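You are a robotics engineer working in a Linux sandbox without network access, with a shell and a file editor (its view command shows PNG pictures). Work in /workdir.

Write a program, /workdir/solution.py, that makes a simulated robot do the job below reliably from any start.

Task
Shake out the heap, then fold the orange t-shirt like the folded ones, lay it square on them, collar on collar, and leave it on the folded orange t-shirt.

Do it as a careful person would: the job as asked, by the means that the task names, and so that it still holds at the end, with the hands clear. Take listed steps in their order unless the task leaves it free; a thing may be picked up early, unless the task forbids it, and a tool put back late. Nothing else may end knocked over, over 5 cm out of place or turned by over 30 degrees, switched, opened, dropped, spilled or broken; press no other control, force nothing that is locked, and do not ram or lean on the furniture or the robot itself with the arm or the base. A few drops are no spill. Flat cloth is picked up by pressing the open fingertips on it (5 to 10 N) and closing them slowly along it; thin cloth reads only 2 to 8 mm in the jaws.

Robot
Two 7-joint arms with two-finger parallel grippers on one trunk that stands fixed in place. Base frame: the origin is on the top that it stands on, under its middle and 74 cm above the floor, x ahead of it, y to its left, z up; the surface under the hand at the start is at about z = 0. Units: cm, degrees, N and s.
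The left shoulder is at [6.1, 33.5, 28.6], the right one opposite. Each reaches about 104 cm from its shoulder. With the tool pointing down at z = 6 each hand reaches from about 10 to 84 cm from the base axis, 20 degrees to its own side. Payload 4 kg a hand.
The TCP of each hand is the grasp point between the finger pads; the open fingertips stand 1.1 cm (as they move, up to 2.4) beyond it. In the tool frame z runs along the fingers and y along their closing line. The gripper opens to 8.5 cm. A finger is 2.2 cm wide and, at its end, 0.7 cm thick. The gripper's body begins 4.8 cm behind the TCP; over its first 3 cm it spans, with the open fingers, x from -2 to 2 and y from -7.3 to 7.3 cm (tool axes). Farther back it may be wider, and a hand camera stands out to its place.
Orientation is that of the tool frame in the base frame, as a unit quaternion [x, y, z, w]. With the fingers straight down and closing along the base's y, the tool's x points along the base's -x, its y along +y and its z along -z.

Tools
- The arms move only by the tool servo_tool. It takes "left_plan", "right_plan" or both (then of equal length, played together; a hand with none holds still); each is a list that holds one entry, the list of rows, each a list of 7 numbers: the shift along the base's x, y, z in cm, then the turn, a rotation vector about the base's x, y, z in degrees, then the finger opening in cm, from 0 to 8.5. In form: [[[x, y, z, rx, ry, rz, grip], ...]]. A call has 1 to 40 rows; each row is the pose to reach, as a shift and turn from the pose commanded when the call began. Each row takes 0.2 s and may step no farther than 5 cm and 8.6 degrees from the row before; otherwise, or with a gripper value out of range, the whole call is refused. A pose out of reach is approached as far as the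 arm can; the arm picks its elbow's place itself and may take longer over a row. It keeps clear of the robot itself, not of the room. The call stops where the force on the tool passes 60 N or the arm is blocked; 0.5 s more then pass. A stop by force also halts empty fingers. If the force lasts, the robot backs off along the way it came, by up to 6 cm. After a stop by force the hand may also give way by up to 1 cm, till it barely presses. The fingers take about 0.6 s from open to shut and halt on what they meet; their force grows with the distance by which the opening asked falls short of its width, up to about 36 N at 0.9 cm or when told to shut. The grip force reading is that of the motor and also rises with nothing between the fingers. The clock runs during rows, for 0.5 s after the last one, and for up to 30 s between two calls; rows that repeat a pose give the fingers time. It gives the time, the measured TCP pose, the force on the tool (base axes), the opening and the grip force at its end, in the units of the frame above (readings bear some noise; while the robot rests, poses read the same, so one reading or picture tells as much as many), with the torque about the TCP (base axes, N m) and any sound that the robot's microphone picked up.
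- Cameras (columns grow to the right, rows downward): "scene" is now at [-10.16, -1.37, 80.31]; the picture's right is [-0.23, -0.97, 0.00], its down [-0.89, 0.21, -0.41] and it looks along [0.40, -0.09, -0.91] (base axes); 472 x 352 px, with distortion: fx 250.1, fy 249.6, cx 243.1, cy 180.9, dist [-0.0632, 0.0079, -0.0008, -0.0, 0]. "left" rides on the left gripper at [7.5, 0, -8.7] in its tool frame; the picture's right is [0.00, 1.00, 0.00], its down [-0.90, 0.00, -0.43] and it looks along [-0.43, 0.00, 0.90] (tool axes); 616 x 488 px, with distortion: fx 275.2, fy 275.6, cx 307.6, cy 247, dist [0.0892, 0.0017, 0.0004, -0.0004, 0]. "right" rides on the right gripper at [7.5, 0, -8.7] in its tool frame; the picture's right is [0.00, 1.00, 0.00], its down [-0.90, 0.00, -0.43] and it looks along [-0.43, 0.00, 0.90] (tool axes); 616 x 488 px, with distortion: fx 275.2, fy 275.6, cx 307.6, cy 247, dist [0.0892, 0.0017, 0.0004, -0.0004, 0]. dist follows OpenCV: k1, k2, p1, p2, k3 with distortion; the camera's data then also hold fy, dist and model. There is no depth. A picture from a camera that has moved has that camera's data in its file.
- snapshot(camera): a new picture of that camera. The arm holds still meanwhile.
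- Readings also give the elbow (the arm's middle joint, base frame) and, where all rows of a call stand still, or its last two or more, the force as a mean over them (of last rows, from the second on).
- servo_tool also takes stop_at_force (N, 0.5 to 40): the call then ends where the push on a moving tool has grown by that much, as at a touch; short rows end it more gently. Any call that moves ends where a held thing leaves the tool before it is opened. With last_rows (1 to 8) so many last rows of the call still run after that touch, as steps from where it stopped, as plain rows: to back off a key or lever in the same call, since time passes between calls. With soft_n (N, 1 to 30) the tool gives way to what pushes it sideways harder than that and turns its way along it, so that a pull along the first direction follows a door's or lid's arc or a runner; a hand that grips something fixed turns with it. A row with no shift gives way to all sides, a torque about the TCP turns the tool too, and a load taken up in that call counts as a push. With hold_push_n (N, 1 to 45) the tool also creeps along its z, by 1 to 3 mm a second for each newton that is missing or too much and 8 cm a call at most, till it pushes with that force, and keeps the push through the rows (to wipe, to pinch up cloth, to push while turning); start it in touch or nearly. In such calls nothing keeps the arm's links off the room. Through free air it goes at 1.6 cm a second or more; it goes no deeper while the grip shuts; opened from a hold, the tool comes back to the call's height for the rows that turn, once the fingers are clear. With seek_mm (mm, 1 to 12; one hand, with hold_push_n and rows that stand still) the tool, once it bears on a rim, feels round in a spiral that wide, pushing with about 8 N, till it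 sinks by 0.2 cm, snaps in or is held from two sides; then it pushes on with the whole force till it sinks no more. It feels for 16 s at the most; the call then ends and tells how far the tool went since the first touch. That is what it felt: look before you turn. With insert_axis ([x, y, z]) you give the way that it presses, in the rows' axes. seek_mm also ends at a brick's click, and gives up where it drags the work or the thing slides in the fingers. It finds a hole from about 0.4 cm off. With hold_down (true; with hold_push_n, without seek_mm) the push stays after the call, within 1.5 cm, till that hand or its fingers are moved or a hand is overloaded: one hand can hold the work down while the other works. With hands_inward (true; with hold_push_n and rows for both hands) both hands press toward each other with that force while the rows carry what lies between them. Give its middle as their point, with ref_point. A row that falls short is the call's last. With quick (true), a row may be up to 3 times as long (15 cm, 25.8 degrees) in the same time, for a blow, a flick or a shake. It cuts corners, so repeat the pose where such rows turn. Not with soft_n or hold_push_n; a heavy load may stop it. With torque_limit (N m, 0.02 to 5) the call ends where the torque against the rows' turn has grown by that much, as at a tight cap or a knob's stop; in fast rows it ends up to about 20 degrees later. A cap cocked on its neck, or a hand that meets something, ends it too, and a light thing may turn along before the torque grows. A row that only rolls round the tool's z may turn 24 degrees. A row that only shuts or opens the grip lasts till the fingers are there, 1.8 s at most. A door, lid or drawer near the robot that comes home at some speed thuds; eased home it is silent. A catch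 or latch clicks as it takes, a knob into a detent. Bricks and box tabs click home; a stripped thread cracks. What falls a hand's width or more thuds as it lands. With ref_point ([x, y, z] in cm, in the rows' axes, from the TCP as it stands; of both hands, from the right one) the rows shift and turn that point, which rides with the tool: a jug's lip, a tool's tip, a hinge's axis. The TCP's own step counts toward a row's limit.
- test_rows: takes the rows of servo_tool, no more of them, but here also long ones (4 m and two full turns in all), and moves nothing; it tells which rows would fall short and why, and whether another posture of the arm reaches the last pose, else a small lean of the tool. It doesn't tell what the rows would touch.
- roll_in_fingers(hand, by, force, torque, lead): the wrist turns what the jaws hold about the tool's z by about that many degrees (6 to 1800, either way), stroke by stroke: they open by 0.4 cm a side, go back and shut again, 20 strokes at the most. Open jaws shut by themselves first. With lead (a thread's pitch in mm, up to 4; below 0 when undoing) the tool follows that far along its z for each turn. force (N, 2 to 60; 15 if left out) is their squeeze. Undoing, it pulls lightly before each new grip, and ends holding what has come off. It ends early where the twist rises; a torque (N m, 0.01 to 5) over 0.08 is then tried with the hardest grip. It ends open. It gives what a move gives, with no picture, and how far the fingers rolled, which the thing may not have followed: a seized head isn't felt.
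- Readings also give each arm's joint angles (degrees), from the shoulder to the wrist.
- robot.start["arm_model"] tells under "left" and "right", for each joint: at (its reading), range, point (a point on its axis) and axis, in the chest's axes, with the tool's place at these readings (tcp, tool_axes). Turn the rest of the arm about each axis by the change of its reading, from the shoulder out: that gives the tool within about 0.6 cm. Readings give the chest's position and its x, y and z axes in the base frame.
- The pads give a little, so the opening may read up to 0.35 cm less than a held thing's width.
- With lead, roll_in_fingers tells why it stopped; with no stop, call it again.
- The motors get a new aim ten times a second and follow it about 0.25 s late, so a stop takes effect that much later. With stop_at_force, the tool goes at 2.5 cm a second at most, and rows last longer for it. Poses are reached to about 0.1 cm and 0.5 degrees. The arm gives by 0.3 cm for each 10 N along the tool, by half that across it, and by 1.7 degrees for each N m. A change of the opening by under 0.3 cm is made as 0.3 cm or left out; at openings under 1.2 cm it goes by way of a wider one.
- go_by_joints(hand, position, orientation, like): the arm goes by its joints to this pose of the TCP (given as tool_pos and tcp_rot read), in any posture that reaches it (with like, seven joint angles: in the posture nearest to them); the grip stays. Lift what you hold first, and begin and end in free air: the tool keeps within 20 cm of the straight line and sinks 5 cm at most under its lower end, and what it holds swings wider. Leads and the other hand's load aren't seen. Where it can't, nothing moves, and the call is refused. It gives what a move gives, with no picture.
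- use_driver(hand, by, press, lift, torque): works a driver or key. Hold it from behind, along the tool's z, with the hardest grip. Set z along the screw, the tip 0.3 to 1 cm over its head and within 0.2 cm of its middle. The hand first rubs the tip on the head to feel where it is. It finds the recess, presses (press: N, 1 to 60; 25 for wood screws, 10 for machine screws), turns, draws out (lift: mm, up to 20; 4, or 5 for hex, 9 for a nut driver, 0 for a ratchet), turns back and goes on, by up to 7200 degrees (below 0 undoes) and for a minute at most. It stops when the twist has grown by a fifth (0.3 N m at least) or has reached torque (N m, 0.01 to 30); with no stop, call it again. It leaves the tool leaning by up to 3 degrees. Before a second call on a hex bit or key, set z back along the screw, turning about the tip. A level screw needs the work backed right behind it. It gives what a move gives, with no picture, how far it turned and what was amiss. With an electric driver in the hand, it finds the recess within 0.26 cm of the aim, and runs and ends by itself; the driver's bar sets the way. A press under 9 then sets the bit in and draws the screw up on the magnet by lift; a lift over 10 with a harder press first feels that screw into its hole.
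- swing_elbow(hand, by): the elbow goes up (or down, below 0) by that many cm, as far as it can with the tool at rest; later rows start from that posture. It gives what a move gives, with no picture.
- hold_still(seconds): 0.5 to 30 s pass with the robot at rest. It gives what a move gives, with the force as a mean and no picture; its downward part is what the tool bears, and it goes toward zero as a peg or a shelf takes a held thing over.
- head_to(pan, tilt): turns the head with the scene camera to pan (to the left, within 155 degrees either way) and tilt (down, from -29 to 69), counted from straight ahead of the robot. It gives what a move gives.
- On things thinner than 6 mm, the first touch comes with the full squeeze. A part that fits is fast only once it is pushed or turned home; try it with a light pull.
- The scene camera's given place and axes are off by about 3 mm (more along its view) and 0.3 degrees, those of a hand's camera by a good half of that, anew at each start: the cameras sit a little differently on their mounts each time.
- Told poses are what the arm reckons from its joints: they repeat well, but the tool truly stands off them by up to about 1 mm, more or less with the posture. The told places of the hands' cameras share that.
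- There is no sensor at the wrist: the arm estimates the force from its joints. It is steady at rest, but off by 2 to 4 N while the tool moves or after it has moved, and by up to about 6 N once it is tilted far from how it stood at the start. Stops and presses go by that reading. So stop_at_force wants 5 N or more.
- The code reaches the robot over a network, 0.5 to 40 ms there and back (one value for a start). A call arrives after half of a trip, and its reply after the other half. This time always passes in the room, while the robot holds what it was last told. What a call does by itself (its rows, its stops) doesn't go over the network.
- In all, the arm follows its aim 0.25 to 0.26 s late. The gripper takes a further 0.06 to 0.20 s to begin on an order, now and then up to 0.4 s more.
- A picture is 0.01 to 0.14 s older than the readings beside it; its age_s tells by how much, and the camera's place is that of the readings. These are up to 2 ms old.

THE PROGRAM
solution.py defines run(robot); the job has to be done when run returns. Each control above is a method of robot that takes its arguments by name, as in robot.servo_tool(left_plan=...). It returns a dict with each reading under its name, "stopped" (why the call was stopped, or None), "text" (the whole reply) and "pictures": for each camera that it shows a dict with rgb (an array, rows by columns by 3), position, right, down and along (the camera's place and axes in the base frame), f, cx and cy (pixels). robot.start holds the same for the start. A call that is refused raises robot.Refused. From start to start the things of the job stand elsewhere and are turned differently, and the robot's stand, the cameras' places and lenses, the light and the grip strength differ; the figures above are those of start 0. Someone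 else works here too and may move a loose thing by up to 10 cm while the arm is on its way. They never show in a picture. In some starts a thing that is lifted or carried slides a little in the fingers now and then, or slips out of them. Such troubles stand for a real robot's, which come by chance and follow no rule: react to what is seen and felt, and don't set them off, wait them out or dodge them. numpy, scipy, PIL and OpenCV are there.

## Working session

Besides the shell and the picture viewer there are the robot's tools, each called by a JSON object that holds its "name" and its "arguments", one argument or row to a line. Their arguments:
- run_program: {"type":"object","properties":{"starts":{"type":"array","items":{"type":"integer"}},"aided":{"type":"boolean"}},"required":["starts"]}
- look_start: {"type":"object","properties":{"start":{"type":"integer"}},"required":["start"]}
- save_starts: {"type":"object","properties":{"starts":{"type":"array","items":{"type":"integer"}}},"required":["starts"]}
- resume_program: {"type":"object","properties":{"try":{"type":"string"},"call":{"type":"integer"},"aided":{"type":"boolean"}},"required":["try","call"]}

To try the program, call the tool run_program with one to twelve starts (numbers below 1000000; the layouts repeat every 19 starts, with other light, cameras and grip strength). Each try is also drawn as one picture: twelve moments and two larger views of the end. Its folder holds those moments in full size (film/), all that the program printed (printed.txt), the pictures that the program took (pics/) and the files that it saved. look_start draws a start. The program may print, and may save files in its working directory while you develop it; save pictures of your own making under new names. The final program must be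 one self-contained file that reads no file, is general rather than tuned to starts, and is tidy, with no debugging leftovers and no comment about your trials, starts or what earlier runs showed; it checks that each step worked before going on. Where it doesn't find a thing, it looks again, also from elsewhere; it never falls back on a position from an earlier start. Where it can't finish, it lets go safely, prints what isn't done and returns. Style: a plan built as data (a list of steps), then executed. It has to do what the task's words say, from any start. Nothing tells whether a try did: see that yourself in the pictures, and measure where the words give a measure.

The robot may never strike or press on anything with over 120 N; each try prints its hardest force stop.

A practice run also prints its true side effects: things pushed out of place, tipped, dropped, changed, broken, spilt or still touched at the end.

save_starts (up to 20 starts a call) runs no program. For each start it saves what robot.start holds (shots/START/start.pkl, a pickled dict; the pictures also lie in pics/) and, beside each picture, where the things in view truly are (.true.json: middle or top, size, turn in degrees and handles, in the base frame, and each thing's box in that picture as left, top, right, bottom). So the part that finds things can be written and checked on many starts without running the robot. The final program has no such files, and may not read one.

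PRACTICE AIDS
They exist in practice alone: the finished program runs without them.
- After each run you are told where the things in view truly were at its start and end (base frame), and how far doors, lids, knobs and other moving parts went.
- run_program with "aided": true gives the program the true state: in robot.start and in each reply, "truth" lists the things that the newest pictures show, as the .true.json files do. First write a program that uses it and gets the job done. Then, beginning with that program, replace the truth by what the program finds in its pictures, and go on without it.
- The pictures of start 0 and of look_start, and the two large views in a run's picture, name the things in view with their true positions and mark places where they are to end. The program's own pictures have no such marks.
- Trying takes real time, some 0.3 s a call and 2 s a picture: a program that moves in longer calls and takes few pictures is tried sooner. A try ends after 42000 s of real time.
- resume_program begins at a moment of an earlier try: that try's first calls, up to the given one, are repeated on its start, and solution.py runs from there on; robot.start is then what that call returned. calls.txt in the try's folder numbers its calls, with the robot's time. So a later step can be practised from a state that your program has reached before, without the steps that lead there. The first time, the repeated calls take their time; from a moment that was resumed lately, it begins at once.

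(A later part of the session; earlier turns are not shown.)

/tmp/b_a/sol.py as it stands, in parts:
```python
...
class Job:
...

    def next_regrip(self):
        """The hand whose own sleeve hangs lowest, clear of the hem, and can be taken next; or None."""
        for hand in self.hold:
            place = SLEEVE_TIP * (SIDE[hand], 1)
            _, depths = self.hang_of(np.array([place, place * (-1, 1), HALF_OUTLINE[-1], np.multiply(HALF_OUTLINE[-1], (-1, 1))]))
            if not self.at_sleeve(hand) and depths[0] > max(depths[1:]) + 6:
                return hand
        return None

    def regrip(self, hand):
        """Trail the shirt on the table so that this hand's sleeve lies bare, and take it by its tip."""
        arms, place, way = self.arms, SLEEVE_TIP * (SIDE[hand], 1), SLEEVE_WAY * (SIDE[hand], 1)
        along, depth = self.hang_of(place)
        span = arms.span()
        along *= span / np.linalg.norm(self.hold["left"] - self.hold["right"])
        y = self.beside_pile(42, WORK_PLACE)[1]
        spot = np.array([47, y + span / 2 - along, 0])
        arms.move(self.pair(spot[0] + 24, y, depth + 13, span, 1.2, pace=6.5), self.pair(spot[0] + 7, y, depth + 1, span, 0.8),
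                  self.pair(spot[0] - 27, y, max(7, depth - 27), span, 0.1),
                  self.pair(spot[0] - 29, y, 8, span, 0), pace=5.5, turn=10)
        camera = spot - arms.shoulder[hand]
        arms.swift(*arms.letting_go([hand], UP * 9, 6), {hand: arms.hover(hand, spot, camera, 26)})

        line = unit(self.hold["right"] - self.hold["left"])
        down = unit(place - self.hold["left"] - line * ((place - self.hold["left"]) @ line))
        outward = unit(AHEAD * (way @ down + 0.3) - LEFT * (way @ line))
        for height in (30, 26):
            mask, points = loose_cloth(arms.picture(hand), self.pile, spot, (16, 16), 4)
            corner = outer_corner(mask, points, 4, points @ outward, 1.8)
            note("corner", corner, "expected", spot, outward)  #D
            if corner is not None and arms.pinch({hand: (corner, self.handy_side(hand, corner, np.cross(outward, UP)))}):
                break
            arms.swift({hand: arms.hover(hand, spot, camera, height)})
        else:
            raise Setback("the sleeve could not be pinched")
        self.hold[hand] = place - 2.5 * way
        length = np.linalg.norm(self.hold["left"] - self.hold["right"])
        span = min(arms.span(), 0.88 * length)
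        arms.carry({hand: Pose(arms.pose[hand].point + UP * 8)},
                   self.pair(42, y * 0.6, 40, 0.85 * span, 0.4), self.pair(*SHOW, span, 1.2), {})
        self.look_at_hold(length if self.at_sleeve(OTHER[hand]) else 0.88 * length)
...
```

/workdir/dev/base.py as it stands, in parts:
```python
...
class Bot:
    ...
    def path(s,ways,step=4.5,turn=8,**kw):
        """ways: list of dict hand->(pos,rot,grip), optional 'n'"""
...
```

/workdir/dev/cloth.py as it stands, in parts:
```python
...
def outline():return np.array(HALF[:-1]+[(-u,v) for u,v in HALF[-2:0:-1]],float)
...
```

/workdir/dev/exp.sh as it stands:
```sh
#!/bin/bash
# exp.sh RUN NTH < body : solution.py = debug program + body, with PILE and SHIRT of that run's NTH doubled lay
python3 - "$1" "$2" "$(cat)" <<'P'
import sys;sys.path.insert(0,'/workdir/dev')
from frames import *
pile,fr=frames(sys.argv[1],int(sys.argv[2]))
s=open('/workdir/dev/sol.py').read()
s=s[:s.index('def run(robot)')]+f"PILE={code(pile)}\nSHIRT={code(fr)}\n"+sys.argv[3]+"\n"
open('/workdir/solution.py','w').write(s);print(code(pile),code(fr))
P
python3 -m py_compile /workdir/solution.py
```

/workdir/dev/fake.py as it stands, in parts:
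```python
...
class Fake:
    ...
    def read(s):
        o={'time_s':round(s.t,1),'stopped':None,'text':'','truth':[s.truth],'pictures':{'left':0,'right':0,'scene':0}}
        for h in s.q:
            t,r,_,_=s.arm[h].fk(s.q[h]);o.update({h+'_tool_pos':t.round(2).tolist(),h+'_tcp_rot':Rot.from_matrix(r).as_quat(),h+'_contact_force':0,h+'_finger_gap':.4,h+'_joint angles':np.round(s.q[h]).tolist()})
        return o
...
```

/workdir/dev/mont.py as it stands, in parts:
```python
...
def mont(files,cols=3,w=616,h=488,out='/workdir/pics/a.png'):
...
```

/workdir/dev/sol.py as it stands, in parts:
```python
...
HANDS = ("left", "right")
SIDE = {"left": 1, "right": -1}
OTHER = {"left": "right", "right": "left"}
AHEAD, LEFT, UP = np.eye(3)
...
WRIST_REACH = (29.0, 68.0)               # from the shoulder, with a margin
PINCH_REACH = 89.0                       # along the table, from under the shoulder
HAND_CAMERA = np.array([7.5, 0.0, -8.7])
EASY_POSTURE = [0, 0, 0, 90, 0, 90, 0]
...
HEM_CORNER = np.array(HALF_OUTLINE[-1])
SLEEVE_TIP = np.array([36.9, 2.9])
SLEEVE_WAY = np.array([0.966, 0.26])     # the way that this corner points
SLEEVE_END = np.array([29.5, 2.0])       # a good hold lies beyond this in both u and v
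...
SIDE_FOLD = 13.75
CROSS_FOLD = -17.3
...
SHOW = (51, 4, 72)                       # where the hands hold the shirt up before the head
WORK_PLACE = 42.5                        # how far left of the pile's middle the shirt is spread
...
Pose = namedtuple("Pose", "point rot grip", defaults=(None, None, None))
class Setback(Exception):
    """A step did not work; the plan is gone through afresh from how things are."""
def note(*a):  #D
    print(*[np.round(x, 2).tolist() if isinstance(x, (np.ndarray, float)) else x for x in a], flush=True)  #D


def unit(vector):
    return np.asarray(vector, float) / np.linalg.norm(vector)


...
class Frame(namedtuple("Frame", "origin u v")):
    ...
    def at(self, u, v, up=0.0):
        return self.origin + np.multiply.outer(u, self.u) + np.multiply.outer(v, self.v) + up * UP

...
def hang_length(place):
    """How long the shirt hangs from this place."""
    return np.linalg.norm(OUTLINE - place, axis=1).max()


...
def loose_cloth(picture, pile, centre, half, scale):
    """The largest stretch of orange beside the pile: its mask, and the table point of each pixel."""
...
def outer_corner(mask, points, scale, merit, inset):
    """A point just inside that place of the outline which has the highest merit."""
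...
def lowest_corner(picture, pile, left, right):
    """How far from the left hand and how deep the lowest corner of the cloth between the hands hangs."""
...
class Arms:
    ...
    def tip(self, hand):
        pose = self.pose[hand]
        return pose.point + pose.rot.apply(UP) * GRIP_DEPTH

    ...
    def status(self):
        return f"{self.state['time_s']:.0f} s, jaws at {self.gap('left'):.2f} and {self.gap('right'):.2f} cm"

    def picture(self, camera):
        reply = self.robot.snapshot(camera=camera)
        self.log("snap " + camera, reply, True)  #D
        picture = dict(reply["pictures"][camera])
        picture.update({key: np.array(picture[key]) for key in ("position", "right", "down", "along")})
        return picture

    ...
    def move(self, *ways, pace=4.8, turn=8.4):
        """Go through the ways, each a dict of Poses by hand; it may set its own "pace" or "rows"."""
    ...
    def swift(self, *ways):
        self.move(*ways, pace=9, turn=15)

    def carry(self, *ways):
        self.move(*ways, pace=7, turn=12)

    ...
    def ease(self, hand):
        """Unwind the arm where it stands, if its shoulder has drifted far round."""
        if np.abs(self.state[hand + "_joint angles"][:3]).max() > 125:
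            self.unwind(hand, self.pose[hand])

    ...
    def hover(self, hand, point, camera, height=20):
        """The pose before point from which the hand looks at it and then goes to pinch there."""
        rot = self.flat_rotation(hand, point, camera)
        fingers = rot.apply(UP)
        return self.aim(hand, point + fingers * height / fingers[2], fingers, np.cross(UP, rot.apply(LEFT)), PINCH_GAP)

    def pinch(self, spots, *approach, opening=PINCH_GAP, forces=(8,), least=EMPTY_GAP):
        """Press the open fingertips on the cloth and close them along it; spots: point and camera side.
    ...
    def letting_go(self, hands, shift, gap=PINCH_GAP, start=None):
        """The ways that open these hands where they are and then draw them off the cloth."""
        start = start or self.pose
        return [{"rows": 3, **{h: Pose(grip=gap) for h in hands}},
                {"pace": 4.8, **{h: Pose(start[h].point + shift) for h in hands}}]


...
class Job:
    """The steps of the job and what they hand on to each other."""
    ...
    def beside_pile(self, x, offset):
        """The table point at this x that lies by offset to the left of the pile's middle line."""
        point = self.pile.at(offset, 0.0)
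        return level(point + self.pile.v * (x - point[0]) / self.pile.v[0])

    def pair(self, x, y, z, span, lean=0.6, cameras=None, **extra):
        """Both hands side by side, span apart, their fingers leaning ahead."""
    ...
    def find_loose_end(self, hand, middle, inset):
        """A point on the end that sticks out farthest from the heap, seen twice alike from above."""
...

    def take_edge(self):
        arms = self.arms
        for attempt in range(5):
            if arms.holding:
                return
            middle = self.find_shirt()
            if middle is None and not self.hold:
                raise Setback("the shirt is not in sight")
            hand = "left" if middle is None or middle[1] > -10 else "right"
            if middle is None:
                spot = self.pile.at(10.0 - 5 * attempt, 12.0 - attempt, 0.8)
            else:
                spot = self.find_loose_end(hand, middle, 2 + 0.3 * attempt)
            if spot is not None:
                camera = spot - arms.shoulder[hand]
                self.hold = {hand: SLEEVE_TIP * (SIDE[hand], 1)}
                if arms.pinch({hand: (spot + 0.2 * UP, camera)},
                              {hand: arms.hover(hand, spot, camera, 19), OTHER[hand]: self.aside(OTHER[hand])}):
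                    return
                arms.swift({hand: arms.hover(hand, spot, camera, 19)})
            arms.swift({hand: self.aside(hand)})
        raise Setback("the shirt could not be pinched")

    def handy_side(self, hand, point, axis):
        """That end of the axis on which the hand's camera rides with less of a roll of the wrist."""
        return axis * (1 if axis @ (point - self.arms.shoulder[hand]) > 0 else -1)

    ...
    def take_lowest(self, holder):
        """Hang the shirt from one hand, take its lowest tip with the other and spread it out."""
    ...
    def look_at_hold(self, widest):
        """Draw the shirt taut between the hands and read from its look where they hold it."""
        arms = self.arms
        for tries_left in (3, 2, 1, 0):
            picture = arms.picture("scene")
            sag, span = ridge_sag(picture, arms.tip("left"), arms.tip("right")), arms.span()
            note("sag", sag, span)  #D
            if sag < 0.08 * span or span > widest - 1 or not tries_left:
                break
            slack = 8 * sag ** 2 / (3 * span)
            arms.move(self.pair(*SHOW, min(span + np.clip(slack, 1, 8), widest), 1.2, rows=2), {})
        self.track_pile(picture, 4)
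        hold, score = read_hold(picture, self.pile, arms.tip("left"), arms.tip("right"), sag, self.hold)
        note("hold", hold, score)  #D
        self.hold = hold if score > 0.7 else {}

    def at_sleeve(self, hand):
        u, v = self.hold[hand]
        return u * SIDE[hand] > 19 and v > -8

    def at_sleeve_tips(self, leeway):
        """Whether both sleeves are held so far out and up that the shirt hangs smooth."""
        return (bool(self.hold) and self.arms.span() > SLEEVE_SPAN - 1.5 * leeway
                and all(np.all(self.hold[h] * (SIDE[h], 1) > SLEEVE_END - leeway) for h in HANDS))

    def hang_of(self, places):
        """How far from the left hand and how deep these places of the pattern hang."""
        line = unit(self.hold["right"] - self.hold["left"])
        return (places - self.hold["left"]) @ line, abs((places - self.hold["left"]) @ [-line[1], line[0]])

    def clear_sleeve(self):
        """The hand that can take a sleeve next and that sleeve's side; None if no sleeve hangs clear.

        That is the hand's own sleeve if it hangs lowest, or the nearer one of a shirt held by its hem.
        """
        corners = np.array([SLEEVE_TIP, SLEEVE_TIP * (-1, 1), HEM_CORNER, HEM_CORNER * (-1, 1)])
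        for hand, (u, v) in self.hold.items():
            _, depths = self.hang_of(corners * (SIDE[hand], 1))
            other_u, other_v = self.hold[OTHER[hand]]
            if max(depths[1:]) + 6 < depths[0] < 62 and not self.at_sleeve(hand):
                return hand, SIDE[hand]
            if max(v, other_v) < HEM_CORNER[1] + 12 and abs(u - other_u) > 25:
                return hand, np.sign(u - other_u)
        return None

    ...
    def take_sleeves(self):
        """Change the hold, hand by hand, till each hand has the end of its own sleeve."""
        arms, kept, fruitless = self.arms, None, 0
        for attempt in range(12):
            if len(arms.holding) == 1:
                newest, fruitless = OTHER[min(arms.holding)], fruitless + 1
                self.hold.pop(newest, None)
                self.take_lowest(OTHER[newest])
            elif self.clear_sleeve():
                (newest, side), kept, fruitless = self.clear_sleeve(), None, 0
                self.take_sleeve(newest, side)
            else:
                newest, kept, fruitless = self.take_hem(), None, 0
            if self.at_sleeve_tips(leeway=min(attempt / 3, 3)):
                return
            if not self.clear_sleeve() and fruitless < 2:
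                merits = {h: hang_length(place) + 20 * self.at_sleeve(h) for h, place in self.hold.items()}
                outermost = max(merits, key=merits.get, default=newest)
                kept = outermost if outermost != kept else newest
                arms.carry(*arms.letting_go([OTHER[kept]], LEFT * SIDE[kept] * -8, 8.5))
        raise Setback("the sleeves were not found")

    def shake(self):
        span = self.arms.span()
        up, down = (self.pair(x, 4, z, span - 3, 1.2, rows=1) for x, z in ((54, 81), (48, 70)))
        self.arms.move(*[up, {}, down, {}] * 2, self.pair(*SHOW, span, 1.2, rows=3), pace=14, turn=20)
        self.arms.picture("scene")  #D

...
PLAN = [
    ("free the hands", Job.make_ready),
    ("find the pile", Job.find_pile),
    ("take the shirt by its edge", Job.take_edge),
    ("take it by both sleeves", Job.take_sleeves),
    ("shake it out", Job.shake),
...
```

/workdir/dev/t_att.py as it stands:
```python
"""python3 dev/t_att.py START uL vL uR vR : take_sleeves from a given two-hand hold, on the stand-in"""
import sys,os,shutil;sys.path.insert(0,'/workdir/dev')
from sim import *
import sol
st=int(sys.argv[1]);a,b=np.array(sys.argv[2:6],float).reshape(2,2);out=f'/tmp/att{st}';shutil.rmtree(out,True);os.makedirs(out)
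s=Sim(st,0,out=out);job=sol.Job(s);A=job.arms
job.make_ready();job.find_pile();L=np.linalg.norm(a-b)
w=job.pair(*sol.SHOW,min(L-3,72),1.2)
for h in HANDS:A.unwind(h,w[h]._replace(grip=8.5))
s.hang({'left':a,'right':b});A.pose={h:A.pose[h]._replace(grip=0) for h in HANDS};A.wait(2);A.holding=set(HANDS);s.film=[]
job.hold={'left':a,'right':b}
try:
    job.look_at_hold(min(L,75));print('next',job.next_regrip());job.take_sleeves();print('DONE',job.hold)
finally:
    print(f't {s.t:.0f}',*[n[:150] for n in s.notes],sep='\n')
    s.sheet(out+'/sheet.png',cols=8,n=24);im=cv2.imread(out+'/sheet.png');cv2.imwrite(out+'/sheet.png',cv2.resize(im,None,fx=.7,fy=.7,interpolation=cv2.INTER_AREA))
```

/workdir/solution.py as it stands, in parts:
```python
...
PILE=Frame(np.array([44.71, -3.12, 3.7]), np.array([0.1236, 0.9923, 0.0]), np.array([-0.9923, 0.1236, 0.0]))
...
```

```bash
cd /workdir; python3 - <<'P'
s=open('dev/sol.py').read()
s=s.replace('''        self.hold = hold if score > 0.7 else {}
''','''        self.hold = hold if score > (0.6 if len(self.hold) == 2 else 0.7) else {}
''')
open('dev/sol.py','w').write(s)
P
cat > dev/body_att.py <<'P'
def run(robot):
    job = Job(robot); a = job.arms
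    a.pose = {h: a.pose[h]._replace(grip=0) for h in HANDS}; a.holding = set(HANDS); job.pile = PILE
    try:
        for name, step in PLAN[3:]:
            print("==", name, a.status()); step(job)
    except Setback as e: print("SETBACK", e)
P
dev/exp.sh 027_start51 0 < dev/body_att.py; sed -i 's/for attempt in range(12):/for attempt in range(8):/' solution.py; sed -i "s/print('next',job.next_regrip());//" dev/t_att.py; timeout 500 python3 dev/t_att.py 5 -22 -45 8 17 | grep -v '^   [lr] \|snap\| rows $\| rows  $\|^push\|^sag\|^pile\|^fits\|^tip' | cut -c1-200 | tail -30
```

```text
Frame(np.array([44.71, -3.12, 3.7]), np.array([0.1236, 0.9923, 0.0]), np.array([-0.9923, 0.1236, 0.0])) Frame(np.array([40.01, -37.82, 0.6]), np.array([0.0244, 0.9997, 0.0]), np.array([-0.9997, 0.0244, 0.0]))
hold {'left': array([-23.25, -46.25]), 'right': array([ 21.75, -43.25])} 0.84
corner [56.81, 24.03, 0.0] expected [57.31, 27.28, 0.0] [0.55, 0.84, 0.0]
hold {'left': array([-27.5,   6.5]), 'right': array([ 17.25, -43.25])} 0.85
corner [45.25, -8.25, 0.0] expected [46.0, -8.0, 0.0] [0.93, -0.36, 0.0]
hold {'left': array([31.75,  3.5 ]), 'right': array([ 19.5, -44. ])} 0.76
hold {'left': array([32.5,  0.5]), 'right': array([-26.25, -43.25])} 0.86
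corner [45.75, -10.71, 0.0] expected [46.0, -13.96, 0.0] [0.87, -0.5, 0.0]
hold {'left': array([30.  ,  0.25]), 'right': array([-33.25,   0.5 ])} 0.95
hold {'left': array([ 27., -41.]), 'right': array([-32.5 ,   4.25])} 0.9
hold {'left': array([ 23.25, -44.  ]), 'right': array([-29. ,  12.5])} 0.88
lowest 25.94 43.0 right
corner [45.75, 16.75, 0.0] expected [46.0, 15.25, 0.0] [1.0, 0.0, 0.0]
hold {'left': array([ 24.  , -47.75]), 'right': array([35.5,  3.5])} 0.8
hold {'left': array([ 27. , -42.5]), 'right': array([-31. ,   9.5])} 0.83
hold {'left': array([ 26.25, -46.25]), 'right': array([-29.5,   8. ])} 0.84
corner [46.5, 15.25, 0.0] expected [46.0, 15.5, 0.0] [0.92, 0.4, 0.0]
hold {'left': array([34.,  2.]), 'right': array([-28.5 ,   6.25])} 0.93
DONE {'left': array([34.,  2.]), 'right': array([-28.5 ,   6.25])}
t 188
34.9 right grips 9 at [(16, -40), (20, -44), (20, -40), (24, -44)]
50.4 left grips 5 at [(-28, 4), (-28, 8), (-24, 4)]
65.5 left grips 9 at [(28, 0), (32, -4), (32, 0), (36, 0)]
82.6 right grips 7 at [(-24, -48), (-24, -44), (-20, -48), (-20, -44)]
96.7 right grips 9 at [(-36, 0), (-36, 4), (-32, 0)]
110.4 left grips 1 at [(24, -40)]
124.9 right grips 12 at [(-36, 0), (-36, 4), (-32, 4), (-28, 8)]
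138.4 right grips 4 at [(36, 0), (36, 4)]
154.0 right grips 11 at [(-36, 4), (-32, 4), (-28, 4), (-28, 8)]
167.8 left grips 6 at [(20, -44), (24, -48), (24, -44)]
180.8 left grips 7 at [(32, 0), (36, 0), (36, 4)]
```

{"name": "resume_program", "arguments": {
  "try": "027_start51",
  "call": 110
}}

```text
start 51: the program ran to its end; ended at 383 s after 142 calls; force stops 0; side effects: crew shirt is still touched; picture: runs/031_start51/film.png
truly, at the start (base frame, cm): pile top [43.8, -2.8, 3.5], turned 83.0 degrees; orange work t-shirt middle [27.7, 61.7, 4.4], its own corners (two of the hem, then the upper outer ends) [[29.3, 71.0, 0.4], [29.3, 60.2, 0.2], [17.3, 72.8, 1.2], [35.2, 66.8, 0.1]], the middle of its top edge [21.8, 51.9, 0.4], 12% lying open; folded orange t-shirt middle [44.1, -2.9, 2.9], turned 84.0 degrees; folded orange t-shirt middle [43.7, -2.8, 0.9], turned 81.0 degrees
truly, at the end (base frame, cm): pile top [43.8, -2.8, 3.5], turned 83.0 degrees; orange work t-shirt middle [50.0, 3.6, 37.4], its own corners (two of the hem, then the upper outer ends) [[52.2, -4.4, 67.8], [48.3, 15.3, 71.7], [45.7, 14.6, 15.3], [57.8, -7.7, 15.7]], the middle of its top edge [49.5, 3.4, 12.4], 11% lying open
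   l [49.5, 39.6, 73.2] F[-1.7, 0.7, 0.1] gap 0.25 q[-68, 3, -39, 44, -32, 92, -3] 
   r [49.5, -31.4, 73.2] F[0.6, 0.6, -2.6] gap 0.4 q[21, -3, 31, 48, -19, 87, 0]
[1807s sim ] snap scene 
sag 4.2 70.19
pile [45.06, -2.39, 3.7] -6.4 0.95 1.06
fits [(0.72, [[20, -49], [-18, 17]], 1), (0.72, [[22, -48], [-19, 16]], 1), (0.71, [[14, -53], [-14, 20]], 1), (0.69, [[26, -42], [-28, 9]], 1), (0.68, [[22, -49], [-18, 16]], -1)]
hold {'left': array([ 19.5 , -49.25]), 'right': array([-18.,  17.])} 0.72
[1811s sim ] snap scene 
lowest 28.06 36.5 right
[1865s sim 370.1] 21 rows  
   l [18.0, 73.9, 9.9] F[-0.3, 0.3, 0.3] gap 0.25 q[-77, 29, -6, 113, 8, 33, -7] 
   r [18.0, 3.2, 9.9] F[-0.5, 0.5, -0.9] gap 0.4 q[50, 23, -20, 133, 3, 8, -3]
[1899s sim 373.0] 9 rows  
   l [18.0, 73.9, 9.9] F[-0.8, 0.6, 0.2] gap 0.25 q[-77, 29, -6, 113, 8, 33, -7] 
   r [34.7, 23.7, 26.0] F[0.2, -0.1, -2.0] gap 4.48 q[58, 24, -7, 102, 17, 10, -15]
[1900s sim ] snap right 
corner [47.75, 51.78, 0.0] expected [46.0, 46.03, 0.0] [1.0, 0.0, 0.0]
[1932s sim 375.8] 7 rows  
   l [18.0, 73.9, 9.9] F[-0.9, 1.0, 0.0] gap 0.25 q[-77, 29, -6, 113, 8, 33, -7] 
   r [47.3, 50.6, 2.5] F[-1.1, -1.6, 0.7] gap 4.48 q[58, 84, -21, 22, 17, 31, 6]
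push {'right': 2.7} {'right': 0.06}
[1940s sim 376.5] 1 rows  
   l [18.0, 73.9, 9.9] F[-0.9, 0.9, 0.1] gap 0.25 q[-77, 29, -6, 113, 8, 33, -7] 
   r [47.4, 50.7, 2.4] F[-1.4, -1.9, 2.6] gap 4.52 q[58, 85, -21, 22, 17, 31, 6]
push {'right': 4.6} {'right': np.float64(0.272)}
[1949s sim 377.2] 1 rows  
   l [18.0, 73.9, 9.9] F[-0.9, 1.0, 0.1] gap 0.25 q[-77, 29, -6, 113, 8, 33, -7] 
   r [47.4, 50.7, 2.4] F[-1.2, -2.4, 3.6] gap 4.52 q[58, 85, -21, 22, 17, 31, 7]
push {'right': 5.6} {'right': np.float64(0.40800000000000003)}
[1970s sim 379.0] 3 rows  
   l [18.0, 73.9, 9.9] F[-0.9, 0.9, 0.1] gap 0.25 q[-77, 29, -6, 113, 8, 33, -7] 
   r [47.2, 50.5, 2.6] F[-1.0, 0.9, 3.0] gap 0.36 q[58, 84, -20, 25, 17, 29, 6]
[2021s sim 383.3] 17 rows  
   l [49.6, 23.4, 73.3] F[-0.5, 2.0, 0.5] gap 0.25 q[-64, -4, -60, 47, -18, 84, 8] 
   r [49.5, -15.4, 73.2] F[0.7, 0.7, -4.0] gap 0.36 q[27, 1, -1, 45, 9, 84, 0]
[2021s sim ] snap scene 
sag 1.69 38.0
pile [44.8, -2.38, 3.7] -7.1 0.77 0.75
fits [(0.64, [[22, -47], [-23, -48]], 1), (0.64, [[22, -47], [-23, -48]], -1), (0.58, [[-22, -46], [22, -48]], 1), (0.58, [[-22, -46], [22, -48]], -1), (0.56, [[15, 16], [-32, 3]], 1)]
hold {'left': array([ 21.75, -47.  ]), 'right': array([-23.25, -47.75])} 0.64
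SETBACK the sleeves were not found
```

```bash
cd /workdir; for r in runs/031_*; do mkdir -p keep/$(basename $r); cp -r $r/pics keep/$(basename $r)/; done; grep -v '^   [lr] \| rows $\| rows  $\|^push\|^pile' runs/031_start51/printed.txt | cut -c1-190; ls keep/031_start51/pics | grep png | tr '\n' ' '
```

```text
== take it by both sleeves 223 s, jaws at 0.44 and 0.21 cm
[1s sim ] snap scene 
lowest 44.48 36.5 left
[104s sim ] snap left 
corner [44.25, 30.89, 0.0] expected [46.0, 30.89, 0.0] [1.0, 0.0, 0.0]
[285s sim ] snap scene 
sag 2.66 37.85
fits [(0.66, [[22, -47], [-23, -48]], 1), (0.66, [[22, -47], [-23, -48]], -1), (0.63, [[-23, -46], [24, -48]], 1), (0.63, [[-23, -46], [24, -48]], -1), (0.57, [[9, 17], [-34, 5]], 1)]
hold {'left': array([ 22.5, -47. ]), 'right': array([-23.25, -47.75])} 0.66
[432s sim ] snap left 
corner [63.72, 57.47, 0.0] expected [59.47, 62.97, 0.0] [0.49, 0.87, 0.0]
[548s sim ] snap scene 
sag 8.57 58.91
[561s sim ] snap scene 
sag 5.9 62.23
[573s sim ] snap scene 
sag 4.0 63.72
fits [(0.79, [[19, 14], [-23, -42]], 1), (0.79, [[24, 14], [-18, -42]], 1), (0.79, [[18, 16], [-22, -44]], 1), (0.78, [[32, 3], [-28, -36]], 1), (0.76, [[-19, 14], [23, -42]], 1)]
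hold {'left': array([19.25, 14.  ]), 'right': array([-23.25, -42.5 ])} 0.79
[672s sim ] snap right 
[673s sim ] snap scene 
tip [52.64, 20.57, 24.4]
[695s sim ] snap right 
[696s sim ] snap scene 
tip [52.72, 21.27, 24.4]
tip [51.95, 20.05, 24.04]
[823s sim ] snap scene 
sag 4.67 66.99
fits [(0.73, [[22, 12], [-26, -44]], 1), (0.72, [[1, -48], [-3, 24]], 1), (0.72, [[19, 14], [-22, -47]], 1), (0.69, [[-22, 12], [25, -44]], 1), (0.68, [[10, 17], [-18, -52]], 1)]
hold {'left': array([21.5, 12.5]), 'right': array([-25.5, -44. ])} 0.73
[915s sim ] snap left 
[915s sim ] snap scene 
tip [50.46, -27.15, 19.5]
[935s sim ] snap left 
[936s sim ] snap scene 
tip [49.65, -26.81, 20.2]
tip [52.17, -24.39, 20.12]
[1018s sim ] snap scene 
sag 5.91 71.25
[1030s sim ] snap scene 
sag 4.14 72.55
fits [(0.81, [[18, 22], [-24, -46]], 1), (0.81, [[19, 22], [-24, -46]], 1), (0.8, [[32, 10], [-26, -40]], 1), (0.78, [[-22, 21], [24, -43]], 1), (0.73, [[12, 20], [-22, -47]], -1)]
hold {'left': array([18.5, 21.5]), 'right': array([-24. , -45.5])} 0.81
[1033s sim ] snap scene 
lowest 50.97 41.5 left
[1153s sim ] snap left 
corner [38.75, 26.1, 0.0] expected [46.0, 25.35, 0.0] [1.0, 0.0, 0.0]
[1341s sim ] snap scene 
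sag 5.7 31.36
[1358s sim ] snap scene 
sag 4.0 34.12
[1374s sim ] snap scene 
sag 2.58 35.37
fits [(0.59, [[23, -46], [-24, -48]], 1), (0.59, [[23, -46], [-24, -48]], -1), (0.55, [[-23, -46], [24, -48]], 1), (0.55, [[-23, -46], [24, -48]], -1), (0.52, [[-22, -36], [21, -48]], 1)]
hold {'left': array([ 23.25, -46.25]), 'right': array([-24. , -48.5])} 0.59
[1477s sim ] snap right 
[1478s sim ] snap scene 
tip [54.76, 25.92, 25.1]
[1501s sim ] snap right 
[1502s sim ] snap scene 
tip [54.16, 26.9, 25.8]
tip [48.95, 25.88, 25.22]
[1618s sim ] snap scene 
sag 5.86 65.98
[1630s sim ] snap scene 
sag 6.67 67.37
[1642s sim ] snap scene 
sag 4.78 69.13
fits [(0.77, [[24, -46], [-22, 16]], 1), (0.76, [[20, -48], [-17, 18]], 1), (0.75, [[15, -52], [-10, 19]], 1), (0.75, [[-24, -46], [22, 15]], 1), (0.75, [[26, 14], [-22, -42]], 1)]
hold {'left': array([ 24. , -45.5]), 'right': array([-21.5,  15.5])} 0.77
[1712s sim ] snap left 
[1713s sim ] snap scene 
tip [53.49, -25.39, 20.9]
[1729s sim ] snap left 
[1730s sim ] snap scene 
tip [53.03, -25.77, 21.6]
tip [52.52, -27.09, 21.06]
[1807s sim ] snap scene 
sag 4.2 70.19
fits [(0.72, [[20, -49], [-18, 17]], 1), (0.72, [[22, -48], [-19, 16]], 1), (0.71, [[14, -53], [-14, 20]], 1), (0.69, [[26, -42], [-28, 9]], 1), (0.68, [[22, -49], [-18, 16]], -1)]
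hold {'left': array([ 19.5 , -49.25]), 'right': array([-18.,  17.])} 0.72
[1811s sim ] snap scene 
lowest 28.06 36.5 right
[1900s sim ] snap right 
corner [47.75, 51.78, 0.0] expected [46.0, 46.03, 0.0] [1.0, 0.0, 0.0]
[2021s sim ] snap scene 
sag 1.69 38.0
fits [(0.64, [[22, -47], [-23, -48]], 1), (0.64, [[22, -47], [-23, -48]], -1), (0.58, [[-22, -46], [22, -48]], 1), (0.58, [[-22, -46], [22, -48]], -1), (0.56, [[15, 16], [-32, 3]], 1)]
hold {'left': array([ 21.75, -47.  ]), 'right': array([-23.25, -47.75])} 0.64
SETBACK the sleeves were not found
138_scene.png 139_scene.png 144_left.png 152_scene.png 157_left.png 165_scene.png 168_scene.png 171_scene.png 177_right.png 178_scene.png 181_right.png 182_scene.png 187_scene.png 193_left.png 194_scene.png 197_left.png 198_scene.png 203_scene.png 206_scene.png 207_scene.png 212_left.png 222_scene.png 225_scene.png 228_scene.png 234_right.png 235_scene.png 238_right.png 239_scene.png 244_scene.png 247_scene.png 250_scene.png 256_left.png 257_scene.png 260_left.png 261_scene.png 266_scene.png 267_scene.png 272_right.png 283_scene.png 
```

```bash
cd /workdir; python3 - <<'P'
import sys;sys.path.insert(0,'/workdir/dev')
import cv2,mont
fs='139_scene 144_left 152_scene 157_left 171_scene 187_scene 206_scene 212_left 228_scene 238_right 250_scene 283_scene'.split()
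ims=[]
for f in fs:
    im=cv2.imread(f'keep/031_start51/pics/{f}.png');cv2.putText(im,f,(3,20),0,.7,(0,255,0),2);ims.append(im)
mont.mont(ims,4,472,360)
P
```

```text
(no output)
```

View /workdir/pics/a.png

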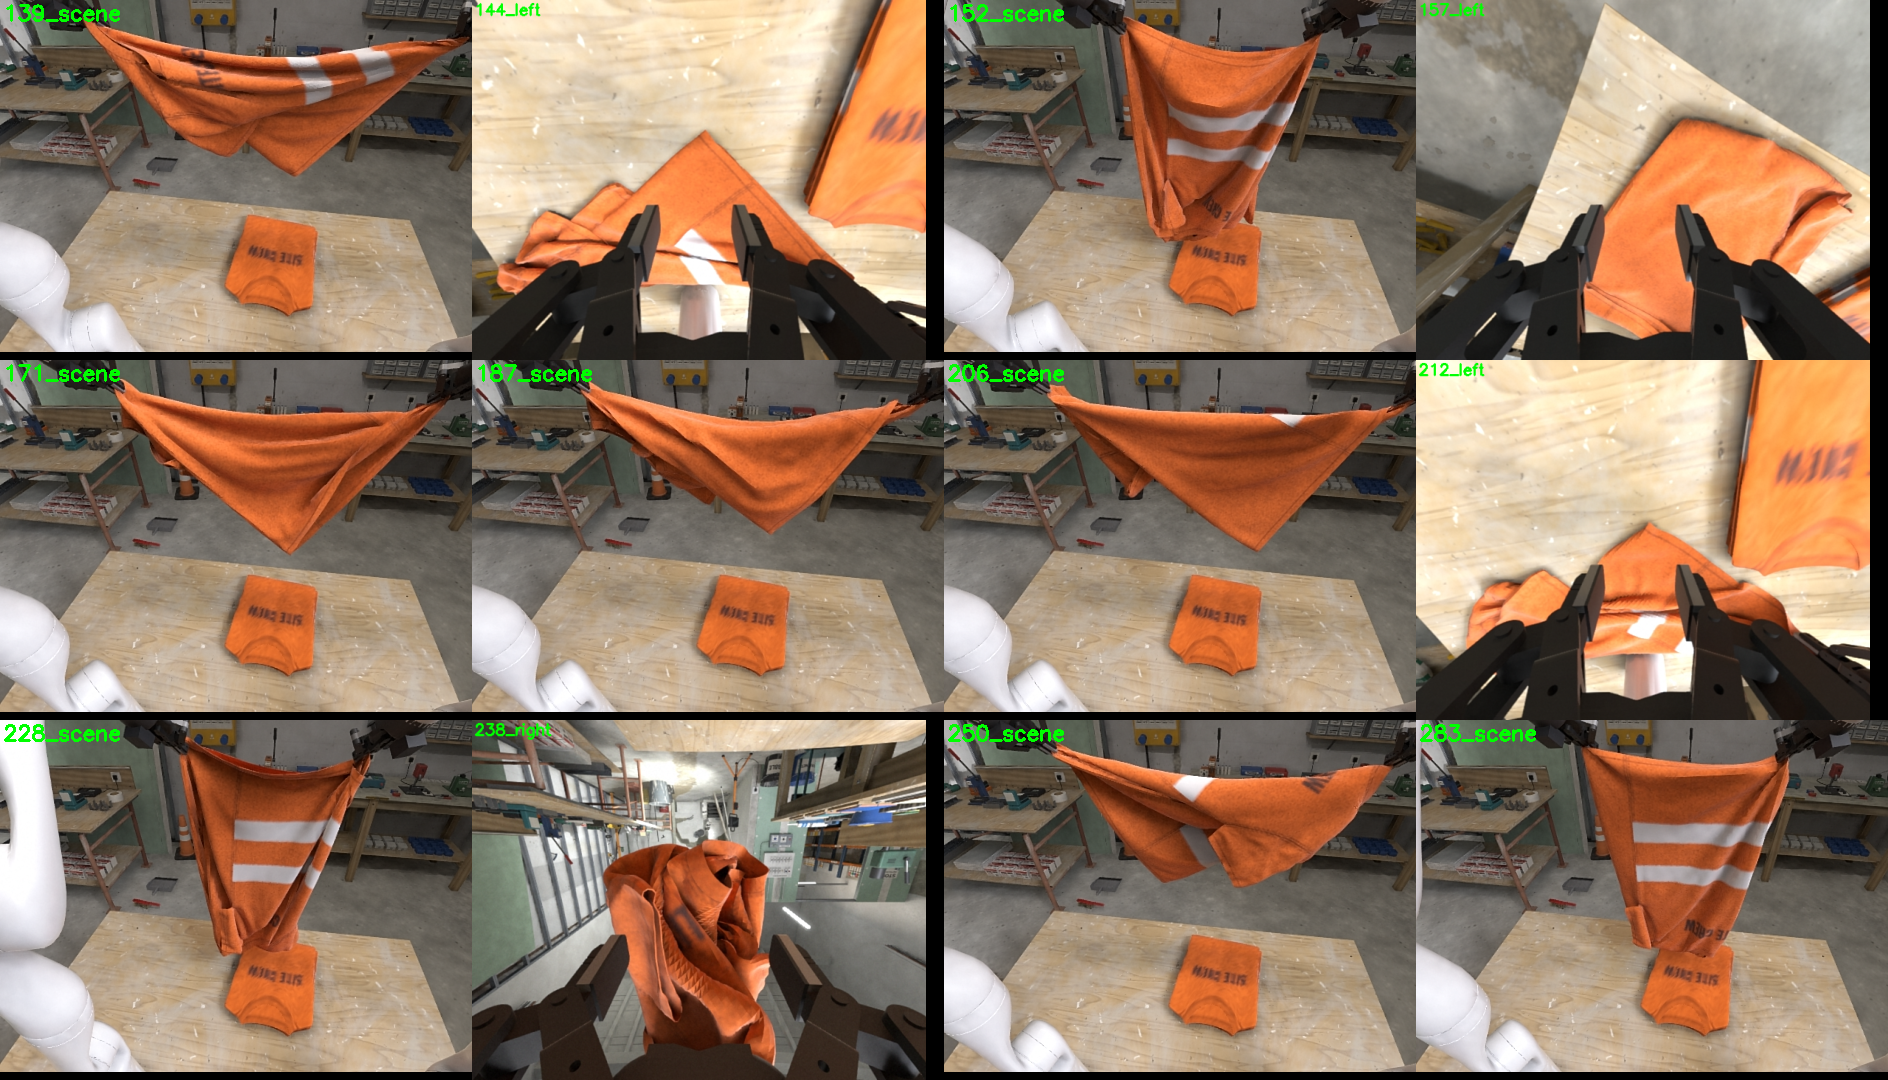

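```bash
cd /workdir; cp dev/sol.py dev/old/sol_031.py; python3 - <<'P'
s=open('dev/sol.py').read()
old=s[s.index('    def clear_sleeve(self):'):s.index('    def shake(self):')]
new='''    def next_regrip(self):
        """The hand whose own sleeve hangs lowest, clear of the hem, and can be taken next; or None."""
        corners = np.array([SLEEVE_TIP, SLEEVE_TIP * (-1, 1), HEM_CORNER, HEM_CORNER * (-1, 1)])
        for hand in self.hold:
            _, depths = self.hang_of(corners * (SIDE[hand], 1))
            if not self.at_sleeve(hand) and max(depths[1:]) + 6 < depths[0] < 62:
                return hand
        return None

    def regrip(self, hand, along, depth, x, half_width, outward):
        """Trail the shirt, which hangs so deep, on the table, and move this hand to its outline.

        It pinches the outermost place of a strip that lies so far along from the left hand, near x.
        """
        arms = self.arms
        span = arms.span()
        y = min(self.beside_pile(42, WORK_PLACE)[1], arms.shoulder[hand][1] + 79 - span / 2 + along)
        spot = np.array([x, y + span / 2 - along, 0])
        arms.move(self.pair(71, y, depth + 13, span, 1.2, pace=6.5), self.pair(54, y, depth + 1, span, 0.8),
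                  self.pair(20, y, max(7, depth - 27), span, 0.1), self.pair(18, y, 8, span, 0), pace=5.5, turn=10)
        camera = spot - arms.shoulder[hand]
        arms.swift(*arms.letting_go([hand], UP * 9, 6), {hand: arms.hover(hand, spot, camera, 26)})
        arms.ease(hand)
        for height in (30, 26):
            mask, points = loose_cloth(arms.picture(hand), self.pile, spot, (16, half_width), 4)
            corner = outer_corner(mask, points, 4, points @ outward, 1.8)
            note("corner", corner, "expected", spot, outward)  #D
            if corner is not None and arms.pinch({hand: (corner, self.handy_side(hand, corner, np.cross(outward, UP)))}):
                return y
            arms.swift({hand: arms.hover(hand, spot, camera, height)})
        raise Setback("the trailed shirt could not be pinched")

    def take_sleeve(self, hand):
        arms, place, way = self.arms, SLEEVE_TIP * (SIDE[hand], 1), SLEEVE_WAY * (SIDE[hand], 1)
        line = self.hold["right"] - self.hold["left"]
        along, depth = self.hang_of(place)
        down = unit(place - self.hold["left"] - unit(line) * along)
        outward = unit(AHEAD * (way @ down + 0.3) - LEFT * (way @ unit(line)))
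        y = self.regrip(hand, along * arms.span() / np.linalg.norm(line), depth, 47, 16, outward)
        self.hold[hand] = place - 2.5 * way
        length = np.linalg.norm(self.hold["left"] - self.hold["right"])
        span = min(arms.span(), 0.88 * length)
        arms.carry({hand: Pose(arms.pose[hand].point + UP * 8)},
                   self.pair(42, y * 0.6, 40, 0.85 * span, 0.4), self.pair(*SHOW, span, 1.2), {})
        self.look_at_hold(length if self.at_sleeve(OTHER[hand]) else 0.88 * length)

    def take_waist(self):
        """Move the hand at the collar to the shirt's side, where it gets a sleeve or has one hang lowest.

        Held by collar and hem, the shirt hangs lowest with its other hem corner, nearer to the hem's hand.
        """
        arms = self.arms
        along, depth = lowest_corner(arms.picture("scene"), self.pile, arms.tip("left"), arms.tip("right"))
        hand = "left" if along > arms.span() / 2 else "right"
        note("lowest", along, depth, hand)  #D
        self.regrip(hand, along - 22 * SIDE[hand], depth, 34, 4, AHEAD)
        self.hold = {}
        return hand

    def take_sleeves(self):
        """Change the hold, hand by hand, till each hand has the end of its own sleeve."""
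        arms, kept, fruitless = self.arms, None, 0
        for attempt in range(12):
            if len(arms.holding) == 1:
                newest, fruitless = OTHER[min(arms.holding)], fruitless + 1
                self.hold.pop(newest, None)
                self.take_lowest(OTHER[newest])
            else:
                newest, kept, fruitless = self.next_regrip(), None, 0
                self.take_sleeve(newest)
            if self.at_sleeve_tips(leeway=min(attempt / 3, 3)):
                return
            if self.next_regrip():
                continue
            if fruitless < 3 - bool(self.hold and not any(abs(u) > 29 for u, _ in self.hold.values())):
                merits = {h: hang_length(place) + 20 * self.at_sleeve(h) for h, place in self.hold.items()}
                outermost = max(merits, key=merits.get, default=newest)
                kept = outermost if outermost != kept else newest
            else:
                kept, fruitless = self.take_waist(), 0
            away = UP * max(0, 20 - arms.pose[OTHER[kept]].point[2]) - LEFT * SIDE[kept] * 8
            arms.carry(*arms.letting_go([OTHER[kept]], away, 8.5))
        raise Setback("the sleeves were not found")

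'''
s=s.replace(old,new)
s=s.replace('''            if fruitless < 3 - bool(self.hold and not any(abs(u) > 29 for u, _ in self.hold.values())):
''','''            if fruitless < 2 + any(abs(u) > SLEEVE_END[0] for u, _ in self.hold.values()):
''')
s=s.replace('''PINCH_REACH = 89.0                       # along the table, from under the shoulder
''','')
s=s.replace("score > (0.6 if len(self.hold) == 2 else 0.7)","score > 0.7")
old=s[s.index('            if middle is None:\n                spot = self.pile.at(10.0'):s.index('                if arms.pinch({hand: (spot + 0.2')]
new='''            if middle is None:
                place = np.array([SIDE_FOLD, CROSS_FOLD]) + (2.3 + 2 * attempt) * np.array([-1, 1])
                spot = self.pile.at(*place, 0.8)
            else:
                place, spot = SLEEVE_TIP * (SIDE[hand], 1), self.find_loose_end(hand, middle, 2 + 0.3 * attempt)
            if spot is not None:
                camera, self.hold = spot - arms.shoulder[hand], {hand: place}
'''
s=s.replace(old,new)
s=s.replace('''    def take_edge(self):
        arms = self.arms
''','''    def take_edge(self):
        """Pinch the heap by its loosest end, or a shirt that was badly folded by the corner at its waist."""
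        arms = self.arms
''')
open('dev/sol.py','w').write(s)
P
cat > dev/body_att.py <<'P'
def run(robot):
    job = Job(robot); a = job.arms
    a.pose = {h: a.pose[h]._replace(grip=0) for h in HANDS}; a.holding = set(HANDS); job.pile = PILE
    try:
        kept = job.take_waist(); a.carry(*a.letting_go([OTHER[kept]], UP * 10 - LEFT * SIDE[kept] * 8, 8.5))
        for name, step in PLAN[3:]:
            print("==", name, a.status()); step(job)
    except Setback as e: print("SETBACK", e)
P
dev/exp.sh 027_start51 0 < dev/body_att.py; sed -i 's/for attempt in range(12):/for attempt in range(7):/' solution.py; sed -i "s/job.take_sleeves();/k=job.take_waist();A.carry(*A.letting_go([sol.OTHER[k]],sol.UP*10-sol.LEFT*sol.SIDE[k]*8,8.5));job.take_sleeves();/" dev/t_att.py
(timeout 500 python3 dev/t_att.py 13 8 17 -22 -45 > /tmp/o1.txt 2>&1 & timeout 500 python3 dev/t_att.py 5 -14 -45 8 17  > /tmp/o2.txt 2>&1; wait); for k in 1 2; do echo "--- $k"; grep -v '^   [lr] \|snap\| rows $\| rows  $\|^push\|^sag\|^pile\|^fits\|^tip\|joints' /tmp/o$k.txt | cut -c1-200 | tail -40; done
```

```text
Frame(np.array([44.71, -3.12, 3.7]), np.array([0.1236, 0.9923, 0.0]), np.array([-0.9923, 0.1236, 0.0])) Frame(np.array([40.01, -37.82, 0.6]), np.array([0.0244, 0.9997, 0.0]), np.array([-0.9997, 0.0244, 0.0]))
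--- 1
hold {'left': array([ 8.25, 18.5 ]), 'right': array([-24.  , -44.75])} 0.93
lowest 50.54 43.5 left
corner [40.25, 42.78, 0.0] expected [34.0, 45.78, 0.0] [1.0, 0.0, 0.0]
hold {'left': array([  9.25, -22.75]), 'right': array([-29.  ,  13.25])} 0.42
hold {'left': array([40.,  2.]), 'right': array([-21.75, -46.25])} 0.83
corner [41.75, 21.68, 0.0] expected [47.0, 19.93, 0.0] [0.88, -0.48, 0.0]
hold {'left': array([34.75,  3.5 ]), 'right': array([-33.75,   2.5 ])} 0.91
DONE {'left': array([34.75,  3.5 ]), 'right': array([-33.75,   2.5 ])}
t 85
35.9 left grips 9 at [(-36, 0), (-36, 4), (-32, 4), (20, -24), (24, -24)]
51.2 right grips 7 at [(-24, -44), (-20, -48), (-20, -44)]
65.1 left grips 6 at [(32, 4), (36, 0), (36, 4)]
79.1 right grips 7 at [(-36, 0), (-36, 4), (-32, -4), (-32, 0)]
--- 2
hold {'left': array([-14.25, -44.75]), 'right': array([ 8.  , 17.75])} 0.93
lowest 20.04 36.5 right
corner [45.25, -2.96, 0.0] expected [34.0, -5.46, 0.0] [1.0, 0.0, 0.0]
hold {'left': array([ 24.75, -45.5 ]), 'right': array([-28.  ,   2.75])} 0.83
corner [46.75, 17.23, 0.0] expected [47.0, 14.48, 0.0] [0.91, 0.43, 0.0]
hold {'left': array([ 19.5, -45.5]), 'right': array([-24.5 ,   8.75])} 0.66
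hold {'left': array([34.,  5.]), 'right': array([-27. , -39.5])} 0.85
hold {'left': array([34. ,  6.5]), 'right': array([-24.75, -42.5 ])} 0.87
corner [45.25, -13.45, 0.0] expected [47.0, -14.45, 0.0] [0.89, -0.46, 0.0]
hold {'left': array([35.5,  5. ]), 'right': array([-33.25,   2.  ])} 0.93
DONE {'left': array([35.5,  5. ]), 'right': array([-33.25,   2.  ])}
t 110
34.4 right grips 11 at [(-36, 4), (-32, 4), (-28, 0), (-28, 4)]
47.4 left grips 9 at [(12, -48), (12, -44), (16, -44), (20, -44)]
62.8 left grips 4 at [(32, 4), (36, 0), (36, 4)]
78.7 right grips 11 at [(-24, -48), (-24, -44), (-24, -40), (-20, -44)]
91.9 left grips 4 at [(32, 4), (36, 4)]
104.6 right grips 9 at [(-36, 0), (-36, 4), (-32, 0)]
```

```bash
cd /workdir; sed -i 's/along - 22 \* SIDE\[hand\], depth, 34, 4, AHEAD/along - 22 * SIDE[hand], depth, 36, 4, AHEAD/' dev/sol.py; dev/exp.sh 027_start51 0 < dev/body_att.py; sed -i 's/for attempt in range(12):/for attempt in range(7):/' solution.py
```

```text
Frame(np.array([44.71, -3.12, 3.7]), np.array([0.1236, 0.9923, 0.0]), np.array([-0.9923, 0.1236, 0.0])) Frame(np.array([40.01, -37.82, 0.6]), np.array([0.0244, 0.9997, 0.0]), np.array([-0.9997, 0.0244, 0.0]))
```

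{"name": "resume_program", "arguments": {
  "try": "027_start51",
  "call": 110
}}

```text
start 51: the program ran to its end; ended at 462 s after 163 calls; force stops 0; side effects: none; picture: runs/032_start51/film.png
truly, at the start (base frame, cm): pile top [43.8, -2.8, 3.5], turned 83.0 degrees; orange work t-shirt middle [27.7, 61.7, 4.4], its own corners (two of the hem, then the upper outer ends) [[29.3, 71.0, 0.4], [29.3, 60.2, 0.2], [17.3, 72.8, 1.2], [35.2, 66.8, 0.1]], the middle of its top edge [21.8, 51.9, 0.4], 12% lying open; folded orange t-shirt middle [44.1, -2.9, 2.9], turned 84.0 degrees; folded orange t-shirt middle [43.7, -2.8, 0.9], turned 81.0 degrees
truly, at the end (base frame, cm): pile top [43.8, -2.8, 3.5], turned 83.0 degrees; orange work t-shirt middle [45.3, -3.6, 5.1], its own corners (two of the hem, then the upper outer ends) [[31.3, -3.1, 4.1], [30.1, 2.5, 4.1], [39.4, -9.9, 4.9], [41.4, 3.8, 4.0]], the middle of its top edge [27.5, -1.0, 4.2], 28% lying open
51 q[-13, -13, 7, 90, 0, 93, 11]
[2564s sim ] snap scene 
[2565s sim ] snap left 
pile [44.8, -2.39, 3.7] -7.8 0.84 0.99
[2565s sim ] snap right 
doubled [39.89, -38.8, 0.6] [0.02, 1.0, 0.0] expected [37.7, -39.19, 0.3] 0.97 print [0.03, -0.07] [0.03, 1.0, 0.0] 0.31 0.31
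[2568s sim 431.4] 10 rows  
   l [30.2, -24.8, 14.1] F[-0.5, 1.6, 0.7] gap 4.52 q[60, 53, -19, 56, 16, 73, -75] 
   r [55.0, -25.3, 14.1] F[-1.0, -1.4, -1.3] gap 4.52 q[5, 35, -6, 90, 4, 55, -14]
[2597s sim 433.3] 4 rows  
   l [30.4, -25.1, 2.2] F[0.2, 2.0, 11.6] gap 6.63 q[60, 61, -18, 62, 19, 60, -77] 
   r [55.1, -25.4, 2.2] F[-2.0, -1.0, 10.1] gap 6.48 q[6, 46, -4, 96, 5, 38, -14]
push {'left': 10.9, 'right': 11.4} {'left': 0.24, 'right': 0.24}
[2620s sim 434.6] 1 rows  
   l [30.4, -25.0, 2.2] F[-0.9, 3.0, 11.9] gap 6.63 q[59, 61, -18, 62, 19, 60, -77] 
   r [55.1, -25.4, 2.2] F[-1.9, -1.0, 10.0] gap 6.48 q[6, 46, -4, 96, 5, 38, -14]
push {'left': 11.2, 'right': 11.3} {'left': np.float64(0.364), 'right': 0.24}
[2789s sim 441.7] 5 rows  
   l [30.5, -25.0, 3.0] F[-0.7, 2.5, 11.8] gap 0.8 q[59, 60, -18, 62, 18, 60, -77] 
   r [55.2, -25.6, 2.8] F[0.6, -2.3, 9.0] gap 0.84 q[5, 45, -5, 96, 5, 39, -14]
== fold it onto the pile 442 s, jaws at 0.80 and 0.84 cm
[2879s sim 446.4] 17 rows  
   l [35.6, 8.8, 56.7] F[-1.7, 2.0, -1.8] gap 0.72 q[-12, 2, -20, 72, -42, 100, -9] 
   r [59.3, 2.7, 57.2] F[1.6, -0.1, -1.5] gap 0.68 q[2, 31, -24, 44, -38, 79, -27]
[2916s sim ] snap scene 
[2997s sim 452.2] 16 rows  
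   l [36.0, 9.5, 7.3] F[-1.2, -1.9, 6.5] gap 0.8 q[13, 31, -21, 122, 0, 23, -24] 
   r [60.5, 5.7, 7.5] F[-0.7, -3.4, 3.6] gap 0.72 q[30, 56, -3, 60, -8, 57, -34]
[2999s sim ] snap scene 
[3060s sim 455.6] 5 rows  
   l [36.4, 12.6, 16.1] F[-0.9, 0.9, -1.3] gap 3.95 q[5, 19, -25, 118, -4, 41, -18] 
   r [60.8, 8.8, 16.2] F[0.3, -1.6, -1.4] gap 4.01 q[33, 54, -2, 48, -8, 70, -38]
== check it 456 s, jaws at 3.95 and 4.01 cm
[3062s sim 458.5] 7 rows  
   l [42.0, 41.9, 42.1] F[-0.2, 0.9, -0.4] gap 8.47 q[-22, -7, -1, 96, -8, 70, 4] 
   r [42.1, -41.9, 42.1] F[-0.6, -1.1, -2.1] gap 8.51 q[1, -8, 18, 97, -4, 70, 0]
[3065s sim 461.8] joints  
   l [42.0, 41.9, 42.1] F[-0.2, 1.0, -0.4] gap 8.47 q[-22, -7, -1, 97, -8, 70, 4] 
   r [38.2, -5.0, 48.1] F[2.2, 0.7, -1.2] gap 8.51 q[30, 11, -19, 64, 8, 97, -27]
[3066s sim ] snap right 
[3066s sim ] snap scene 
check [-0.5, -0.0] [0.12, 0.99, 0.0] [0.12, 0.99, 0.0] 0.29 0.5 [np.float64(0.0), np.float64(0.0), np.float64(0.0), np.float64(0.0)]
creases 0.0
```

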